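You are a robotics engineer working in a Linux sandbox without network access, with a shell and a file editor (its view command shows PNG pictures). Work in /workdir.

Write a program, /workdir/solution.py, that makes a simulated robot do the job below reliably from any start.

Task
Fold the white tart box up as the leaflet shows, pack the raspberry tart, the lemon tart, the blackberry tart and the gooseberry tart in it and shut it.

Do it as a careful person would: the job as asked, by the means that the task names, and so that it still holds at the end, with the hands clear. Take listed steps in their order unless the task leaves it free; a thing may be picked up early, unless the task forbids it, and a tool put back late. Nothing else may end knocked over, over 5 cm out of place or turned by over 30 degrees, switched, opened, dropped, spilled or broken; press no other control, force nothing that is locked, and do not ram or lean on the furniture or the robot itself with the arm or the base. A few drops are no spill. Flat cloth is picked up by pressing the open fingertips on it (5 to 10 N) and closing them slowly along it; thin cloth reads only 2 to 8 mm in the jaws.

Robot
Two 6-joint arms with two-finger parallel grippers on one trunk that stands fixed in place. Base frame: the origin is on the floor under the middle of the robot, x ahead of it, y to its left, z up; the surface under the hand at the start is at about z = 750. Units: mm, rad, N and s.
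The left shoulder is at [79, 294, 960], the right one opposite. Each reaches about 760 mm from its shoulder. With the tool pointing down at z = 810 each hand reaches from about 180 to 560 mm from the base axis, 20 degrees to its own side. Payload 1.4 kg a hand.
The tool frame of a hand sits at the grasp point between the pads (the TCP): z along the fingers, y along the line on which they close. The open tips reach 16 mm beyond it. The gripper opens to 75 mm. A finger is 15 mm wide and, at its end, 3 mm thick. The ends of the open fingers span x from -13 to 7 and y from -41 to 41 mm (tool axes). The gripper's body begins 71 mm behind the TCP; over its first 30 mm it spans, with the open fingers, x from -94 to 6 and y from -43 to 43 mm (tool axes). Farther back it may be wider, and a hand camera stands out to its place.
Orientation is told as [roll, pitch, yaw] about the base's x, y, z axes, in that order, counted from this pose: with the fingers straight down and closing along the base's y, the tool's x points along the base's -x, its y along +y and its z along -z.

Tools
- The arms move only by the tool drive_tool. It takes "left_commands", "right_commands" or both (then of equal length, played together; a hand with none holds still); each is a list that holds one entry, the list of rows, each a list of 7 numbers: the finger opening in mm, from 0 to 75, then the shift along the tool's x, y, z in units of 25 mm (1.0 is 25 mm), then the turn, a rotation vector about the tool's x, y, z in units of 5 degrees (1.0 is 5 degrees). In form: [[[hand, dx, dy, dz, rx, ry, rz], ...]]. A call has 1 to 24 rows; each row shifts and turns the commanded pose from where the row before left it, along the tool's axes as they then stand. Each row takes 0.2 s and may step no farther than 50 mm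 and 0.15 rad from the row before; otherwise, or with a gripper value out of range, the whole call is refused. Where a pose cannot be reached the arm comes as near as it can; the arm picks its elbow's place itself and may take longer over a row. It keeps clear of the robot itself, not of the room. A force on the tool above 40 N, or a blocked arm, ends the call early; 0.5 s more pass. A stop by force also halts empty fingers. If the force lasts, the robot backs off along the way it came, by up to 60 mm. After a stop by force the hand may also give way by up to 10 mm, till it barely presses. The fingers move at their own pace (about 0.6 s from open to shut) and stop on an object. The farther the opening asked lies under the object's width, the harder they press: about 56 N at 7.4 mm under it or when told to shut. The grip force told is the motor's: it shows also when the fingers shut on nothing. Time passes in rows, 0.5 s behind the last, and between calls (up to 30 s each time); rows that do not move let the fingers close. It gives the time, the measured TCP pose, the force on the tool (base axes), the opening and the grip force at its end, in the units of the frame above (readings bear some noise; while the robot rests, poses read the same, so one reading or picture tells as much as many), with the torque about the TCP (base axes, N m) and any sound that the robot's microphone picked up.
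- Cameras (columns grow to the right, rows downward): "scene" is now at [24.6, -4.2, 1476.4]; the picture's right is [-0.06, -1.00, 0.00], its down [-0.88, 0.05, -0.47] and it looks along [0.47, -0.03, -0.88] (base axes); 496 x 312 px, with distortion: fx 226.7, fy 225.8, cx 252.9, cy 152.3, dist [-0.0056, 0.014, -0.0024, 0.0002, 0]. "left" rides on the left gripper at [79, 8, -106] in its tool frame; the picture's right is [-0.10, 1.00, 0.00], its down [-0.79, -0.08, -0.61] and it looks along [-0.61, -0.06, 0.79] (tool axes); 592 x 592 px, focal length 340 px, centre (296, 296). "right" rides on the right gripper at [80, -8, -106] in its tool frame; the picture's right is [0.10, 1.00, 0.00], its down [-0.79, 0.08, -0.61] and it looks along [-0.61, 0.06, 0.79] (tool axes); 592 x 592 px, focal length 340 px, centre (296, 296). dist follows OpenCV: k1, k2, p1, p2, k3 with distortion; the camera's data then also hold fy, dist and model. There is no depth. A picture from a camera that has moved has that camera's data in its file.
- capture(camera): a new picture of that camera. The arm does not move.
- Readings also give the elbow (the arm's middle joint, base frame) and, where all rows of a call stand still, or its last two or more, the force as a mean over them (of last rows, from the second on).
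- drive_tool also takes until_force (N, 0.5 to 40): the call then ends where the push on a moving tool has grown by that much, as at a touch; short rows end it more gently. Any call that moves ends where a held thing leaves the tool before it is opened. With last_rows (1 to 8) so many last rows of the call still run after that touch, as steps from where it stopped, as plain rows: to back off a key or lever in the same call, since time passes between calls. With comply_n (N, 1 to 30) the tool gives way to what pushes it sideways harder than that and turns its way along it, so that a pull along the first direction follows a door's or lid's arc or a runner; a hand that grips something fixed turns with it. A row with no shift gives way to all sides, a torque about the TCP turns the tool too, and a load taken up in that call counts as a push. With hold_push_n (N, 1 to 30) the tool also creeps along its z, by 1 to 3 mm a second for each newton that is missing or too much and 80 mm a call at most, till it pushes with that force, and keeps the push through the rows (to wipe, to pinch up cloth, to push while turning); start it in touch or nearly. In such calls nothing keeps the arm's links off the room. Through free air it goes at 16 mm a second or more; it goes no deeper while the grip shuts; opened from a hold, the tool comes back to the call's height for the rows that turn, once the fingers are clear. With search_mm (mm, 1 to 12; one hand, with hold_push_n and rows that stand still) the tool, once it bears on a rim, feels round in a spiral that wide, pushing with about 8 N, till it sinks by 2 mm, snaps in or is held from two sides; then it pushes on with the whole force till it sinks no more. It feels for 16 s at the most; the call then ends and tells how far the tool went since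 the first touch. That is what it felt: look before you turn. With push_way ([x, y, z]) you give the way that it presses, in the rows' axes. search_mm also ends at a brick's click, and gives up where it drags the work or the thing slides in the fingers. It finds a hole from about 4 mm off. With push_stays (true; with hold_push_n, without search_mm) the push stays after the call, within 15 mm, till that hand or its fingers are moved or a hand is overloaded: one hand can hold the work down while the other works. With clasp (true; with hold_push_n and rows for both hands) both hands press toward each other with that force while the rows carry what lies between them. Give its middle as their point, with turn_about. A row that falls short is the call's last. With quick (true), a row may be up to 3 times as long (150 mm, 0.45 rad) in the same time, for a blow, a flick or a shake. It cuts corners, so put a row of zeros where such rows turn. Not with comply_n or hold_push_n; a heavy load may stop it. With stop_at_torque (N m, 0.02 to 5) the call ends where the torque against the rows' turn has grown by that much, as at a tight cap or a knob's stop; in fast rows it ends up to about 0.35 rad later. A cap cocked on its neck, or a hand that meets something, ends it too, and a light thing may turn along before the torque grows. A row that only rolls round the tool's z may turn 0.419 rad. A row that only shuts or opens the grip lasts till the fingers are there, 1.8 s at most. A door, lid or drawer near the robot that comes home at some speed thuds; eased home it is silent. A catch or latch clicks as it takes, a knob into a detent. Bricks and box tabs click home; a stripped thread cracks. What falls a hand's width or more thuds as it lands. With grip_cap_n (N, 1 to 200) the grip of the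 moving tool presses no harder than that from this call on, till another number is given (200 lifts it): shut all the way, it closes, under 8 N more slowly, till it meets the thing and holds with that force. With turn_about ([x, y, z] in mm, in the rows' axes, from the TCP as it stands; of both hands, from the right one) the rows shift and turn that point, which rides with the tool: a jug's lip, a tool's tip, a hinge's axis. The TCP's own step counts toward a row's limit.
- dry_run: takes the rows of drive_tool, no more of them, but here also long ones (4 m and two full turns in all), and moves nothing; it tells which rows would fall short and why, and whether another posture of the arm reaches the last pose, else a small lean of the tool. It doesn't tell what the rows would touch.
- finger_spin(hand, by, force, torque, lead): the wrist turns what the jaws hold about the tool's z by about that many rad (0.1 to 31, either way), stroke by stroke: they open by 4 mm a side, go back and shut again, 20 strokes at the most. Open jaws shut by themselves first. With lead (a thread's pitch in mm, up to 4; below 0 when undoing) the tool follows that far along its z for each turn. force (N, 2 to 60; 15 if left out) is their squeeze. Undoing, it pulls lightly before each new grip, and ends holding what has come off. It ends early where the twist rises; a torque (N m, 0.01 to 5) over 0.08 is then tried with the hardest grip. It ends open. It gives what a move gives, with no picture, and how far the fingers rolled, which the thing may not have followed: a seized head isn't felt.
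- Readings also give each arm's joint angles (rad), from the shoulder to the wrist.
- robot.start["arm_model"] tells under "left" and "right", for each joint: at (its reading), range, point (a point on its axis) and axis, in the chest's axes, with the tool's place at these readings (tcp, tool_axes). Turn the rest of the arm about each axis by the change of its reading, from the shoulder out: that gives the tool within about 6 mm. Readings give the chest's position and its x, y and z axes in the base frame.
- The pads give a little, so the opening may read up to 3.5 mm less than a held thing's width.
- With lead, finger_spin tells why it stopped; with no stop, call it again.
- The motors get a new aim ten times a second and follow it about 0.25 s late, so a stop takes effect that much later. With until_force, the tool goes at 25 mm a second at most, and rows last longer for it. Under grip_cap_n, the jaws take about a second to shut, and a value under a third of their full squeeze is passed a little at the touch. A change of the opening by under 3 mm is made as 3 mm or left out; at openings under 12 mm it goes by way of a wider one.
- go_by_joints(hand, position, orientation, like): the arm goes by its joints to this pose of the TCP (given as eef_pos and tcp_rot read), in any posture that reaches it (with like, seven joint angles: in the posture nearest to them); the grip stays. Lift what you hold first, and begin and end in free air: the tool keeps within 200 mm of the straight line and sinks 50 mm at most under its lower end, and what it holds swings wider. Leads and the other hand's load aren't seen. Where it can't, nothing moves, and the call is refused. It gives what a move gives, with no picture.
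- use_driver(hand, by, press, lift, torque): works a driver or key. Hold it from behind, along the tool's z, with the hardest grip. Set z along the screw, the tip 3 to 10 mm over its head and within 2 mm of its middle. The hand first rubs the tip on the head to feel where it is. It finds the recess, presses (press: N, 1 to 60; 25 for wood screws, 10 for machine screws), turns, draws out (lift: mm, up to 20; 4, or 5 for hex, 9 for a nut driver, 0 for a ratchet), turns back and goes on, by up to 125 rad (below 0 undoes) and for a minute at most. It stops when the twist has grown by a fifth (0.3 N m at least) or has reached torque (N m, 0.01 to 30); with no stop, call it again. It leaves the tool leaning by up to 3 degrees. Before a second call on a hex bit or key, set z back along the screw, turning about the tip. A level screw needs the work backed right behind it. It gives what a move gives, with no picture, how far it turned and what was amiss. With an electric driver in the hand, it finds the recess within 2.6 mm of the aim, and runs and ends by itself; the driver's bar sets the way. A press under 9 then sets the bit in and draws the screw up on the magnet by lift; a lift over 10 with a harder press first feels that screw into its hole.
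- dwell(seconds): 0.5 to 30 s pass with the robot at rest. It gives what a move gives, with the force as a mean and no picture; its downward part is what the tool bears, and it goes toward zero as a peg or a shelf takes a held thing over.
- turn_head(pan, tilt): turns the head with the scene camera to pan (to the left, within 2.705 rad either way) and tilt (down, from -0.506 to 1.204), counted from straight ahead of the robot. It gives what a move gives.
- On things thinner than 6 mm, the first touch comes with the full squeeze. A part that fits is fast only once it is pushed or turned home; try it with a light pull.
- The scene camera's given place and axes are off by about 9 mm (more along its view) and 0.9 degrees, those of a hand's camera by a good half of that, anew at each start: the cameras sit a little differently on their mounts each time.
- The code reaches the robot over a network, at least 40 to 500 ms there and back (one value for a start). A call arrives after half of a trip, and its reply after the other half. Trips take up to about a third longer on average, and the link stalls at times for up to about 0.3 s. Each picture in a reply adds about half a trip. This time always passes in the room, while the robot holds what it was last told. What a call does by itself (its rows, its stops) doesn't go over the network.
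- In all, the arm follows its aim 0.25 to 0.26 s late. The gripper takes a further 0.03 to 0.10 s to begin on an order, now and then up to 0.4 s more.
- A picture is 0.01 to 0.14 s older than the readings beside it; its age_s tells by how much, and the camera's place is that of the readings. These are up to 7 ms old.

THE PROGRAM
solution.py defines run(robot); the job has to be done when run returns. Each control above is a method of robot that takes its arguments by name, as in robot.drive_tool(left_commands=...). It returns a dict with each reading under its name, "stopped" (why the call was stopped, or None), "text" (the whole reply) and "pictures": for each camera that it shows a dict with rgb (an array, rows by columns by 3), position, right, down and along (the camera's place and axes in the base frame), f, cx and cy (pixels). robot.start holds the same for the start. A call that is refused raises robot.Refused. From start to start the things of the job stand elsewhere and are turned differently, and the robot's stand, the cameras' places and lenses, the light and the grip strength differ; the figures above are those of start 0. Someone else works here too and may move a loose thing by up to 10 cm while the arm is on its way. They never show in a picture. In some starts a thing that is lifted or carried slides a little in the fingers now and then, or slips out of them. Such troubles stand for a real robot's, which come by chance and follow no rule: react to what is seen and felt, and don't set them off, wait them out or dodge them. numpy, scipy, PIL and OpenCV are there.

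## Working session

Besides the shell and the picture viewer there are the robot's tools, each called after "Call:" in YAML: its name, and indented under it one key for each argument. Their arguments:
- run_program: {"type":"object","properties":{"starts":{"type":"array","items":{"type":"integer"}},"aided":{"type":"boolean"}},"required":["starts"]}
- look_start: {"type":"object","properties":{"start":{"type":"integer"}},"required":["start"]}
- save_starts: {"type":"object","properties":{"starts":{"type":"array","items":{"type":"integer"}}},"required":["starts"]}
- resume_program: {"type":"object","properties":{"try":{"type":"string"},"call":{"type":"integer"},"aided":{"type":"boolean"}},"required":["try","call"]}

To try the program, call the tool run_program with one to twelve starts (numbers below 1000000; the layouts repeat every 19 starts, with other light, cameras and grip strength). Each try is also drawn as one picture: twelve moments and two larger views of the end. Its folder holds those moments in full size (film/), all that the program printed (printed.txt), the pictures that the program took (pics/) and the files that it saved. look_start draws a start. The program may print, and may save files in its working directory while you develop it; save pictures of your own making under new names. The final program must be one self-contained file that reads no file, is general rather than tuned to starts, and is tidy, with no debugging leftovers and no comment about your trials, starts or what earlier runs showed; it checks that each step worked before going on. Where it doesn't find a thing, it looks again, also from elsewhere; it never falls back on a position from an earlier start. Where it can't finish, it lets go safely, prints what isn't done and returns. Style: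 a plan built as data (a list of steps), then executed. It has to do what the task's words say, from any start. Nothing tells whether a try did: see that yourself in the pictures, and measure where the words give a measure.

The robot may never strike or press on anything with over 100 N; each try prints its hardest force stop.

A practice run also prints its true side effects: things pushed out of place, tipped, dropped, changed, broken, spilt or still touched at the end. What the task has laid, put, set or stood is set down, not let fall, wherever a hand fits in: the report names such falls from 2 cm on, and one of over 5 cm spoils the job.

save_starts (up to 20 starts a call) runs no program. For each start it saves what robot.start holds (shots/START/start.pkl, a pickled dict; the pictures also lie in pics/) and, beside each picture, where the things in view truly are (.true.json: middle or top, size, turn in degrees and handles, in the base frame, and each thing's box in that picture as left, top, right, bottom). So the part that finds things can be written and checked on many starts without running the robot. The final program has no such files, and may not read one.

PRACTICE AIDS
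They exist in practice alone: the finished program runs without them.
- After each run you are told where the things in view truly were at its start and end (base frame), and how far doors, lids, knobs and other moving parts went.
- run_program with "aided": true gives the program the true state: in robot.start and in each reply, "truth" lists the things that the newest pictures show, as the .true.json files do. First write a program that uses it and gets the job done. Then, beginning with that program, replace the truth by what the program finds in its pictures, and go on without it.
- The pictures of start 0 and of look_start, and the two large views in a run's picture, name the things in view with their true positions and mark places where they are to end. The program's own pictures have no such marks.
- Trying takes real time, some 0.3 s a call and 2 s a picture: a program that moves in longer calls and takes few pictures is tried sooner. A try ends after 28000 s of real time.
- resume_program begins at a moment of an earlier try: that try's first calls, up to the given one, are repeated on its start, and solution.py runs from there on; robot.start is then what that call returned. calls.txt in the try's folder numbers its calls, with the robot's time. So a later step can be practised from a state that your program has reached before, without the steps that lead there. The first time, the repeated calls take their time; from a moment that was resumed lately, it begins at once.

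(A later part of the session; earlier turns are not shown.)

```bash
cd /workdir && ls -la && ls -la fin src && wc -l fin/* src/* crease.py
```

```text
total 616
drwxr-xr-x  9 agent agent   4096 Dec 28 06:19 .
drwxr-xr-x 22 root  root    4096 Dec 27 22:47 ..
-rw-r--r--  1 agent agent  16703 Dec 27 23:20 core.py
-rw-r--r--  1 agent agent  48251 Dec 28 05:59 crease.py
-rw-r--r--  1 agent agent  25574 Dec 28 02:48 crease_old.py
-rw-r--r--  1 agent agent    284 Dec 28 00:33 crop.py
-rw-r--r--  1 agent agent   2197 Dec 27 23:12 errfit.py
-rw-r--r--  1 agent agent  48833 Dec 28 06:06 exp.py
-rw-r--r--  1 agent agent   2781 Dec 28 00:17 exp_law.py
-rw-r--r--  1 agent agent   2230 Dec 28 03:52 fake.py
drwxr-xr-x  2 agent agent   4096 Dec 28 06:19 fin
-rw-r--r--  1 agent agent   1501 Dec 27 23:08 fitall.py
-rw-r--r--  1 agent agent  43550 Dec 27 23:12 fits.pkl
-rw-r--r--  1 agent agent    630 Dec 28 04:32 hem.py
-rw-r--r--  1 agent agent    485 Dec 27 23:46 k2.py
-rw-r--r--  1 agent agent    337 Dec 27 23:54 k3.py
-rw-r--r--  1 agent agent    207 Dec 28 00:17 k4.py
-rw-r--r--  1 agent agent   1114 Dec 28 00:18 k5.py
-rw-r--r--  1 agent agent    952 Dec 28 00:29 k6.py
-rw-r--r--  1 agent agent   1142 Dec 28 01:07 k7.py
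-rw-r--r--  1 agent agent    749 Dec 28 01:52 k8.py
-rw-r--r--  1 agent agent   1135 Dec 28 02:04 k9.py
-rw-r--r--  1 agent agent    966 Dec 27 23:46 kfit.py
-rwxr-xr-x  1 agent agent    179 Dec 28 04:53 l2
-rw-r--r--  1 agent agent    253 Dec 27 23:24 last.py
-rw-r--r--  1 agent agent    791 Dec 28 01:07 lay.py
-rwxr-xr-x  1 agent agent    299 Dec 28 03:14 lg
-rw-r--r--  1 agent agent   3137 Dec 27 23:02 lib0.py
-rw-r--r--  1 agent agent   1351 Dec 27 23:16 lib1.py
-rw-r--r--  1 agent agent    710 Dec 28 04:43 m1.py
-rw-r--r--  1 agent agent   1058 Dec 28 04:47 m2.py
-rw-r--r--  1 agent agent    379 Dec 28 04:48 m3.py
-rw-r--r--  1 agent agent    594 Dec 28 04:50 m4.py
-rw-r--r--  1 agent agent    421 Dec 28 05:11 m5.py
-rw-r--r--  1 agent agent    807 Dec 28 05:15 m6.py
-rw-r--r--  1 agent agent    550 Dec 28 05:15 m7.py
-rw-r--r--  1 agent agent    708 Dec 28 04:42 maps.py
-rwxr-xr-x  1 agent agent    112 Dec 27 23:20 mk.sh
-rw-r--r--  1 agent agent    485 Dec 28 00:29 mkx.py
-rw-r--r--  1 agent agent    772 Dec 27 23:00 mont.py
-rw-r--r--  1 agent agent   8851 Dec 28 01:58 old_vision.py
drwxr-xr-x  2 agent agent   4096 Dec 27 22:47 pics
-rw-r--r--  1 agent agent    212 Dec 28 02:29 q.py
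drwxr-xr-x 84 agent agent   4096 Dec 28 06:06 runs
-rw-r--r--  1 agent agent    416 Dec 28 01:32 s1.py
-rw-r--r--  1 agent agent    458 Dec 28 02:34 s10.py
-rw-r--r--  1 agent agent   1347 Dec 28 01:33 s2.py
-rw-r--r--  1 agent agent   1654 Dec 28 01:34 s3.py
-rw-r--r--  1 agent agent    917 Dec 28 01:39 s4.py
-rw-r--r--  1 agent agent    640 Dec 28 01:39 s5.py
-rw-r--r--  1 agent agent    804 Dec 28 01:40 s6.py
-rw-r--r--  1 agent agent    724 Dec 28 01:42 s7.py
-rw-r--r--  1 agent agent    353 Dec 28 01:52 s8.py
-rw-r--r--  1 agent agent    242 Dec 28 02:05 s9.py
drwxr-xr-x 21 agent agent   4096 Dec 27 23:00 shots
-rw-r--r--  1 agent agent  12878 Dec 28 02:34 sim.py
-rw-r--r--  1 agent agent 119821 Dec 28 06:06 solution.py
drwxr-xr-x  2 agent agent   4096 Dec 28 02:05 src
drwxr-xr-x  3 agent agent   4096 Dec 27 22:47 start0
-rw-r--r--  1 agent agent   1300 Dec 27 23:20 t1.py
-rw-r--r--  1 agent agent    353 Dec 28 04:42 t10.py
-rw-r--r--  1 agent agent    756 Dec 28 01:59 t2.py
-rw-r--r--  1 agent agent    685 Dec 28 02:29 t3.py
-rw-r--r--  1 agent agent    800 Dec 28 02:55 t4.py
-rw-r--r--  1 agent agent    629 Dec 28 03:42 t5.py
-rw-r--r--  1 agent agent    492 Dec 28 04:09 t6.py
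-rw-r--r--  1 agent agent    730 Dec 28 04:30 t7.py
-rw-r--r--  1 agent agent   1803 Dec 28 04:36 t8.py
-rw-r--r--  1 agent agent   1684 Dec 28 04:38 t9.py
-rw-r--r--  1 agent agent   1070 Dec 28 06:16 tartpics.py
drwxr-xr-x  2 agent agent   4096 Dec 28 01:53 v
-rw-r--r--  1 agent agent   3769 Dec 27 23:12 vis.py
-rw-r--r--  1 agent agent    203 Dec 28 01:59 vt.py
-rwxr-xr-x  1 agent agent    216 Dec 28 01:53 x
fin:
total 44
drwxr-xr-x 2 agent agent  4096 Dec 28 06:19 .
drwxr-xr-x 9 agent agent  4096 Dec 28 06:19 ..
-rw-r--r-- 1 agent agent 10040 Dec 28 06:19 1_chain.py
-rw-r--r-- 1 agent agent  6719 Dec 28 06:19 2_card.py
-rw-r--r-- 1 agent agent 16195 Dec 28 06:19 3_vision.py

src:
total 64
drwxr-xr-x 2 agent agent  4096 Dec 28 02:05 .
drwxr-xr-x 9 agent agent  4096 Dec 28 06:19 ..
-rw-r--r-- 1 agent agent  6103 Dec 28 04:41 a_base.py
-rw-r--r-- 1 agent agent  4216 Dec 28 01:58 b_abox.py
-rw-r--r-- 1 agent agent 12751 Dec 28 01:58 b_vision.py
-rw-r--r-- 1 agent agent  5638 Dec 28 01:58 c_arm.py
-rw-r--r-- 1 agent agent  7548 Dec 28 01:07 d_rig.py
-rw-r--r-- 1 agent agent  6280 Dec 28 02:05 dev.py
   225 fin/1_chain.py
   132 fin/2_card.py
   268 fin/3_vision.py
   133 src/a_base.py
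    79 src/b_abox.py
   243 src/b_vision.py
   105 src/c_arm.py
   145 src/d_rig.py
    94 src/dev.py
   711 crease.py
  2135 total
```

```bash
cd /workdir && cat fin/1_chain.py fin/2_card.py
```

```text
"""Folds the tart box as its leaflet shows, packs the four tarts in it and shuts the lid. Units: mm, N, s."""
from collections import namedtuple
from itertools import permutations, product

import cv2
import numpy as np
from scipy.ndimage import distance_transform_edt, map_coordinates
from scipy.optimize import least_squares
from scipy.spatial.transform import Rotation

HANDS = ("left", "right")
OTHER = {"left": "right", "right": "left"}
TABLE = 750.0
CARD = 3.0
DOWN = np.diag([-1.0, 1.0, -1.0])
TIP = np.array([1.0, 0.0, 16.0])
EX, EY, EZ = np.eye(3)


class Trouble(Exception):
    """Something has not gone as it should."""


# ---------------------------------------------------------------- poses and kinematics


def turn(vector):
    """The rotation matrix of a rotation vector."""
    x, y, z = vector
    angle = np.sqrt(x * x + y * y + z * z)
    if angle < 1e-9:
        return np.eye(3)
    k = np.array([[0, -z, y], [z, 0, -x], [-y, x, 0]]) / angle
    return np.eye(3) + np.sin(angle) * k + (1 - np.cos(angle)) * k @ k


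def about(axis, degrees):
    return turn(np.asarray(axis, float) * np.radians(degrees))


def rotvec(matrix):
    return Rotation.from_matrix(matrix).as_rotvec()


def orthonormal(matrix):
    u, _, vt = np.linalg.svd(matrix)
    return u @ vt


def sin(degrees):
    return np.sin(np.radians(degrees))


def cos(degrees):
    return np.cos(np.radians(degrees))


def attitude(yaw, lean=0.0):
    """A hand that points down. At yaw 0 it closes along Y with its camera at -X; lean lowers the camera's side."""
    return about(EZ, yaw) @ about(EY, -lean) @ DOWN


def hand_balls(width):
    """The hand as balls (x, y, z, radius) in the tool frame."""
    finger = [(1, 1, 12, 4), (-3, 2, 0, 7), (-1, 4, -16, 7), (-16, 4, -14, 8), (-2, 6, -34, 9), (-22, 7, -32, 10),
              (-38, 7, -36, 9), (-3, 10, -54, 10), (-28, 10, -54, 12), (-56, 10, -54, 11), (-84, 10, -60, 11)]
    balls = [(x, side * (y + width / 2), z, radius) for x, y, z, radius in finger for side in (-1, 1)]
    balls += [(x, y, -80, 17) for x in (-10, -44, -78) for y in (-28, 0, 28)]
    balls += [(-44, 0, z, 31) for z in (-112, -140, -168)] + [(15, 0, -122, 9), (45, 0, -120, 9), (79, 0, -112, 21)]
    return np.array(balls, float)


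def gap_between(a, b):
    """The least distance between two sets of balls."""
    apart = np.linalg.norm(a[..., :, None, :3] - b[..., None, :, :3], axis=-1)
    return (apart - a[..., :, None, 3] - b[..., None, :, 3]).min((-1, -2))


class Frame:
    """A place on the table: x, y and the turn in degrees."""

    def __init__(self, x, y, yaw):
        self.values = np.array([x, y, yaw], float)
        self.origin, self.rotation = np.array([x, y, TABLE]), about(EZ, yaw)

    def world(self, points):
        return np.asarray(points, float) @ self.rotation.T + self.origin

    def local(self, points):
        return (np.asarray(points, float) - self.origin) @ self.rotation

    def distance(self, other):
        """About how far a corner of the box goes from one place to the other."""
        change = self.values - other.values
        return np.hypot(*change[:2]) + 2 * abs(change[2])


class Pose:
    """The middle of the finger tips, the hand's rotation, its opening and the force that it pushes with."""

    def __init__(self, tip, rotation, width=0.0, push=(0, 0, 0)):
        self.tip, self.rotation = np.array(tip, float), rotation
        self.width, self.push = float(width), np.array(push, float)

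    def but(self, tip=None, width=None, push=None, shift=(0, 0, 0)):
        return Pose(np.add(self.tip if tip is None else tip, shift), self.rotation,
                    self.width if width is None else width, self.push if push is None else push)

    def back(self, length):
        """The same pose, drawn back along the fingers."""
        return self.but(shift=-length * self.rotation[:, 2])

    def toward(self, other, share):
        rotation = self.rotation @ turn(rotvec(self.rotation.T @ other.rotation) * share)
        return Pose(self.tip + (other.tip - self.tip) * share, rotation,
                    self.width + (other.width - self.width) * share, self.push + (other.push - self.push) * share)

    def seen_from(self, frame, own):
        """This pose of the frame own, told in another frame."""
        change = frame.rotation.T @ own.rotation
        return Pose(frame.local(own.world(self.tip)), change @ self.rotation, self.width, change @ self.push)

    def balls(self):
        balls = hand_balls(self.width + 3)
        balls[:, :3] = (balls[:, :3] - TIP) @ self.rotation.T + self.tip
        return balls


def read_pose(reply, hand):
    rotation = Rotation.from_euler("xyz", reply[hand + "_tcp_rot"]).as_matrix() @ DOWN
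    return np.array(reply[hand + "_eef_pos"], float), rotation


class Chain:
    """The kinematics of one arm as its motors read it."""

    JOINTS = [0, 1, 3, 4, 5, 6]
    # The give of each joint in rad per N m: in its motor, which the readings show, and behind it, which they don't.
    GIVE = np.array([1 / 300] * 3 + [1 / 11] * 3)
    HIDDEN_GIVE = np.array([0.0012, 0.0012, 0.0016, 0.0065, 0.0065, 0.0065])
    # How far friction lets each joint trail its command.
    FRICTION = np.array([0.0005, 0.003, 0.003, 0.008, 0.009, 0.009])

    def __init__(self, start, hand):
        model = start["arm_model"][hand]
        axes, origin = np.array(start["chest axes"]).T, np.array(start["chest position"])
        self.at = np.array(model["at"])[self.JOINTS]
        self.limits = np.array(model["range"])[self.JOINTS]
        self.limits[2, 0] = 0.4
        self.points = np.array(model["point"])[self.JOINTS] @ axes.T + origin
        self.axes = np.array(model["axis"])[self.JOINTS] @ axes.T
        self.axes /= np.linalg.norm(self.axes, axis=1)[:, None]
        self.skews = np.cross(np.eye(3), self.axes[:, None])
        self.tcp = axes @ np.array(model["tcp"]) + origin
        self.tool = orthonormal(axes @ np.array(model["tool_axes"]).T)

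    def forward(self, q):
        """TCP position and rotation, and each joint's point and axis, for one posture or many."""
        angles = (q - self.at)[..., None, None]
        turns = np.eye(3) + np.sin(angles) * self.skews + (1 - np.cos(angles)) * (self.skews @ self.skews)
        rotation, shift = np.eye(3), np.zeros(3)
        points, axes = np.empty(q.shape + (3,)), np.empty(q.shape + (3,))
        for i in range(6):
            points[..., i, :], axes[..., i, :] = rotation @ self.points[i] + shift, rotation @ self.axes[i]
            rotation = rotation @ turns[..., i, :, :]
            shift = points[..., i, :] - rotation @ self.points[i]
        return rotation @ self.tcp + shift, rotation @ self.tool, points, axes

    def inverse(self, position, rotation, q):
        """The joint angles near q for a TCP pose, or None."""
        q = np.array(q, float)
        for _ in range(25):
            p, r, points, axes = self.forward(q)
            miss = np.r_[(position - p) / 200, rotvec(rotation @ r.T)]
            if np.abs(miss).max() < 2e-4:
                return q
            jac = np.r_[np.cross(axes, p - points).T / 200, axes.T]
            step = np.linalg.solve(jac.T @ jac + 1e-4 * np.eye(6), jac.T @ miss)
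            q += step * min(1.0, 0.5 / np.abs(step).max())
            q[2] = max(q[2], 0.3)
        return None

    def postures(self, positions, rotations):
        """The joint angles for many TCP poses at once, in closed form."""
        tcp, tool, points, axes = self.forward(np.zeros(6))
        side = axes[0, 2]
        centre = np.array([points[5, 0], points[0, 1], points[5, 2]])
        upper, fore, last = points[2] - points[1], points[3] - points[2], centre[2] - points[3, 2]
        wrist = positions + rotations @ (tool.T @ (centre - tcp))
        out = wrist - points[0]
        azimuth = np.arctan2(out[..., 1], out[..., 0])
        c, s = np.cos(azimuth)[..., None], np.sin(azimuth)[..., None]
        ahead, up = c * rotations[..., 0, :] + s * rotations[..., 1, :], rotations[..., 2, :]
        sideways = side * (c * rotations[..., 1, :] - s * rotations[..., 0, :])
        pitch = np.arctan2(ahead[..., 2], up[..., 2]) % (2 * np.pi)
        roll = np.arctan2(up[..., 0] * np.sin(pitch) - ahead[..., 0] * np.cos(pitch),
                          ahead[..., 1] * np.cos(pitch) - up[..., 1] * np.sin(pitch))
        roll = (np.pi - side * (np.pi / 2 + roll)) % (2 * np.pi) - np.pi
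        far = np.hypot(out[..., 0], out[..., 1]) - last * np.sin(pitch) - (points[1, 0] - points[0, 0])
        high = wrist[..., 2] - last * np.cos(pitch) - points[1, 2]
        a, b = np.hypot(upper[0], upper[2]), np.hypot(fore[0], fore[2])
        bend = np.arccos(np.clip((far ** 2 + high ** 2 - a * a - b * b) / (2 * a * b), -1, 1))
        shoulder = np.arctan2(far, high) - np.arctan2(b * np.sin(bend), a + b * np.cos(bend))
        elbow = bend - np.arctan2(fore[0], fore[2])
        swing = np.arccos(np.clip(sideways[..., 2], -1, 1))
        return np.stack([azimuth * side, shoulder, elbow, pitch - shoulder - elbow, swing, roll], -1)

    def room(self, q):
        """How far the joints are from their nearest stop, or from the stretched elbow."""
        return np.minimum(q - self.limits[:, 0], self.limits[:, 1] - q).min(-1)

    def effort(self, q, push):
        """The joints' torques with which the finger tips push with this force."""
        position, rotation, points, axes = self.forward(q)
        return np.cross(axes, position + rotation @ TIP - points) @ push / 1000

    def weight(self, q):
        """The torque of the links' weight on each joint."""
        _, rotation, points, axes = self.forward(q)
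        centres = [points[1:3].mean(0), points[2:4].mean(0), points[4], points[5] + rotation[:, 2] * 45]
        torque = np.zeros(6)
        for centre, mass, last in zip(centres, (1.5, 1.0, 0.8, 0.75), (2, 3, 4, 6)):
            arm = centre - points[:last]
            torque[:last] += mass * 9.81e-3 * (arm[:, 0] * axes[:last, 1] - arm[:, 1] * axes[:last, 0])
        return torque
# ---------------------------------------------------------------- the card
# The box frame has its origin on the table under the middle of the base, Y toward the double front wall and
# Z up; the far side is at +X. All measures are those of the flat blank.


def oblong(x0, x1, y0, y1):
    return [(x0, y0), (x1, y0), (x1, y1), (x0, y1)]


def edge_samples(polygon, step=4.0):
    """Points along a convex polygon in the middle of the card, and their normals out of it."""
    corners = np.c_[polygon, np.full(len(polygon), CARD / 2)]
    samples = []
    for a, b in zip(corners, np.roll(corners, -1, 0)):
        length = np.linalg.norm(b - a)
        if length >= 8:
            normal = np.cross(b - a, EZ) / length
            normal *= np.sign(normal @ (a - corners.mean(0)))
            shares = np.linspace(2, length - 2, max(2, int(length / step))) / length
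            samples += [(a + (b - a) * share, normal) for share in shares]
    return np.array(samples)


def half_planes(polygon):
    """The edges of a convex polygon as eight rows (normal, distance), some of them twice."""
    corners = np.array(polygon, float)
    normals = (np.roll(corners, -1, 0) - corners) @ [[0, -1], [1, 0]]
    normals /= np.linalg.norm(normals, axis=1)[:, None] * np.sign(normals[0] @ (corners[0] - corners.mean(0)))
    return np.resize(np.c_[normals, (normals * corners).sum(1)], (8, 3))


class Panel:
    """A stiff part of the card: the panel that it hangs on, the middle of its crease and the way out from it."""

    def __init__(self, parent, hinge, out, *pieces):
        self.parent, self.hinge, self.out = parent, np.r_[hinge, CARD / 2], np.r_[out, 0.0]
        self.axis, self.pieces = np.cross(self.out, EZ), [np.array(piece, float) for piece in pieces]
        self.length = max(((piece - hinge) @ out).max() for piece in self.pieces)
        self.samples = np.concatenate([edge_samples(piece) for piece in pieces])


def make_panels():
    front_ear = np.array([(89.5, 88), (134, 88), (134, 127), (124, 147.2), (89.5, 147.2)])
    back_ear = np.array([(89.5, -88), (134, -88), (134, -124), (124, -144.6), (89.5, -144.6)])
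    wing = np.array([(81.5, -147), (90, -148.7), (97, -153), (110, -168), (123, -192), (123, -291), (81.5, -308.5)])
    inner_wall = [(-84, 147.3), (84, 147.3), (81.3, 193.6), (-81.3, 193.6)]
    tabs = oblong(-62, -32.5, 193.6, 196.4), oblong(32.5, 62, 193.6, 196.4)
    panels = {
        "base": Panel(None, (0, 0), (0, 0), oblong(-86.5, 86.5, -91.7, 91.6)),
        "front wall": Panel("base", (0, 91.6), (0, 1), oblong(-86.5, 86.5, 91.6, 140.5)),
        "wall top": Panel("front wall", (0, 140.5), (0, 1), oblong(-84, 84, 140.5, 147.3)),
        "inner wall": Panel("wall top", (0, 147.3), (0, 1), inner_wall, *tabs),
        "back wall": Panel("base", (0, -91.7), (0, -1), oblong(-86.5, 86.5, -140.8, -91.7)),
        "lid": Panel("back wall", (0, -140.8), (0, -1), oblong(-81.5, 81.5, -314, -140.8)),
        "flap": Panel("lid", (0, -314), (0, -1), [(-76, -314), (76, -314), (66, -355), (-66, -355)]),
    }
    for name, x in (("far", 1), ("near", -1)):
        side = f"{name} side"
        panels[side] = Panel("base", (86.5 * x, 0), (x, 0), oblong(86.5 * x, 135.6 * x, -88, 88))
        panels[f"{name} front ear"] = Panel(side, (110 * x, 88), (0, 1), front_ear * [x, 1])
        panels[f"{name} back ear"] = Panel(side, (110 * x, -88), (0, -1), back_ear * [x, 1])
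        panels[f"{name} wing"] = Panel("lid", (81.5 * x, -240), (x, 0), wing * [x, 1])
    return panels


PANELS = make_panels()
SIDES = ("far side", "near side")
PIECES = [name for name, panel in PANELS.items() for _ in panel.pieces]
PIECE_EDGES = np.array([half_planes(piece) for panel in PANELS.values() for piece in panel.pieces])
OWNERS = np.array([name for name, panel in PANELS.items() for _ in panel.samples])


def family(name):
    """A panel and all that hang on it."""
    return [name] + [kin for child, panel in PANELS.items() if panel.parent == name for kin in family(child)]


def rest_after(angle):
    """The angle that a crease springs back to when it has been held at this one."""
    return max(0.0, 0.64 * (angle - 12))


class Shape:
    """The card with its creases at given angles in degrees."""

    def __init__(self, angles):
        self.angles = {name: float(angles.get(name, 0.0)) for name in PANELS}
        self.places = {"base": (np.eye(3), np.zeros(3))}
        for name, panel in PANELS.items():
            if panel.parent:
                rotation, shift = self.places[panel.parent]
                fold = about(panel.axis, self.angles[name])
                self.places[name] = rotation @ fold, rotation @ (panel.hinge - fold @ panel.hinge) + shift

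    def __getitem__(self, name):
        return self.angles[name]

    def but(self, changes):
        return Shape({**self.angles, **changes})

    def point(self, name, flat):
        """Where a point of the flat blank has got to."""
        rotation, shift = self.places[name]
        return np.asarray(flat, float) @ rotation.T + shift

    def solids(self):
        """The corners of each piece's two faces."""
        for name, panel in PANELS.items():
            for piece in panel.pieces:
                yield [self.point(name, np.c_[piece, np.full(len(piece), z)]) for z in (0.0, CARD)]

    def edges(self):
        """For all edge samples: the point, the way out of the panel and the panel's normal."""
        parts = [(self.point(name, panel.samples[:, 0]), panel.samples[:, 1] @ self.places[name][0].T,
                  np.tile(self.places[name][0][:, 2], (len(panel.samples), 1))) for name, panel in PANELS.items()]
        return [np.concatenate(part) for part in zip(*parts)]

    def motion(self, crease, points, owners):
        """How points of the card move for a degree more at a crease."""
        panel = PANELS[crease]
        way = np.cross(self.places[crease][0] @ panel.axis, points - self.point(crease, panel.hinge))
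        return np.radians(way) * np.isin(owners, family(crease))[:, None]

    def gap(self, balls, skip=()):
        """The least distance of balls from the table and from the panels that are not skipped."""
        kept = [i for i, name in enumerate(PIECES) if name not in skip]
        rotations, shifts = map(np.array, zip(*(self.places[PIECES[i]] for i in kept)))
        local = (balls[..., None, :, :3] - shifts[:, None]) @ rotations
        edges = PIECE_EDGES[kept]
        beside = (local[..., :2] @ edges[..., :2].transpose(0, 2, 1) - edges[:, None, :, 2]).max(-1)
        apart = np.hypot(np.maximum(beside, 0), np.maximum(np.abs(local[..., 2] - CARD / 2) - CARD / 2, 0))
        return (np.minimum(apart.min(-2), balls[..., 2]) - balls[..., 3]).min(-1)
```

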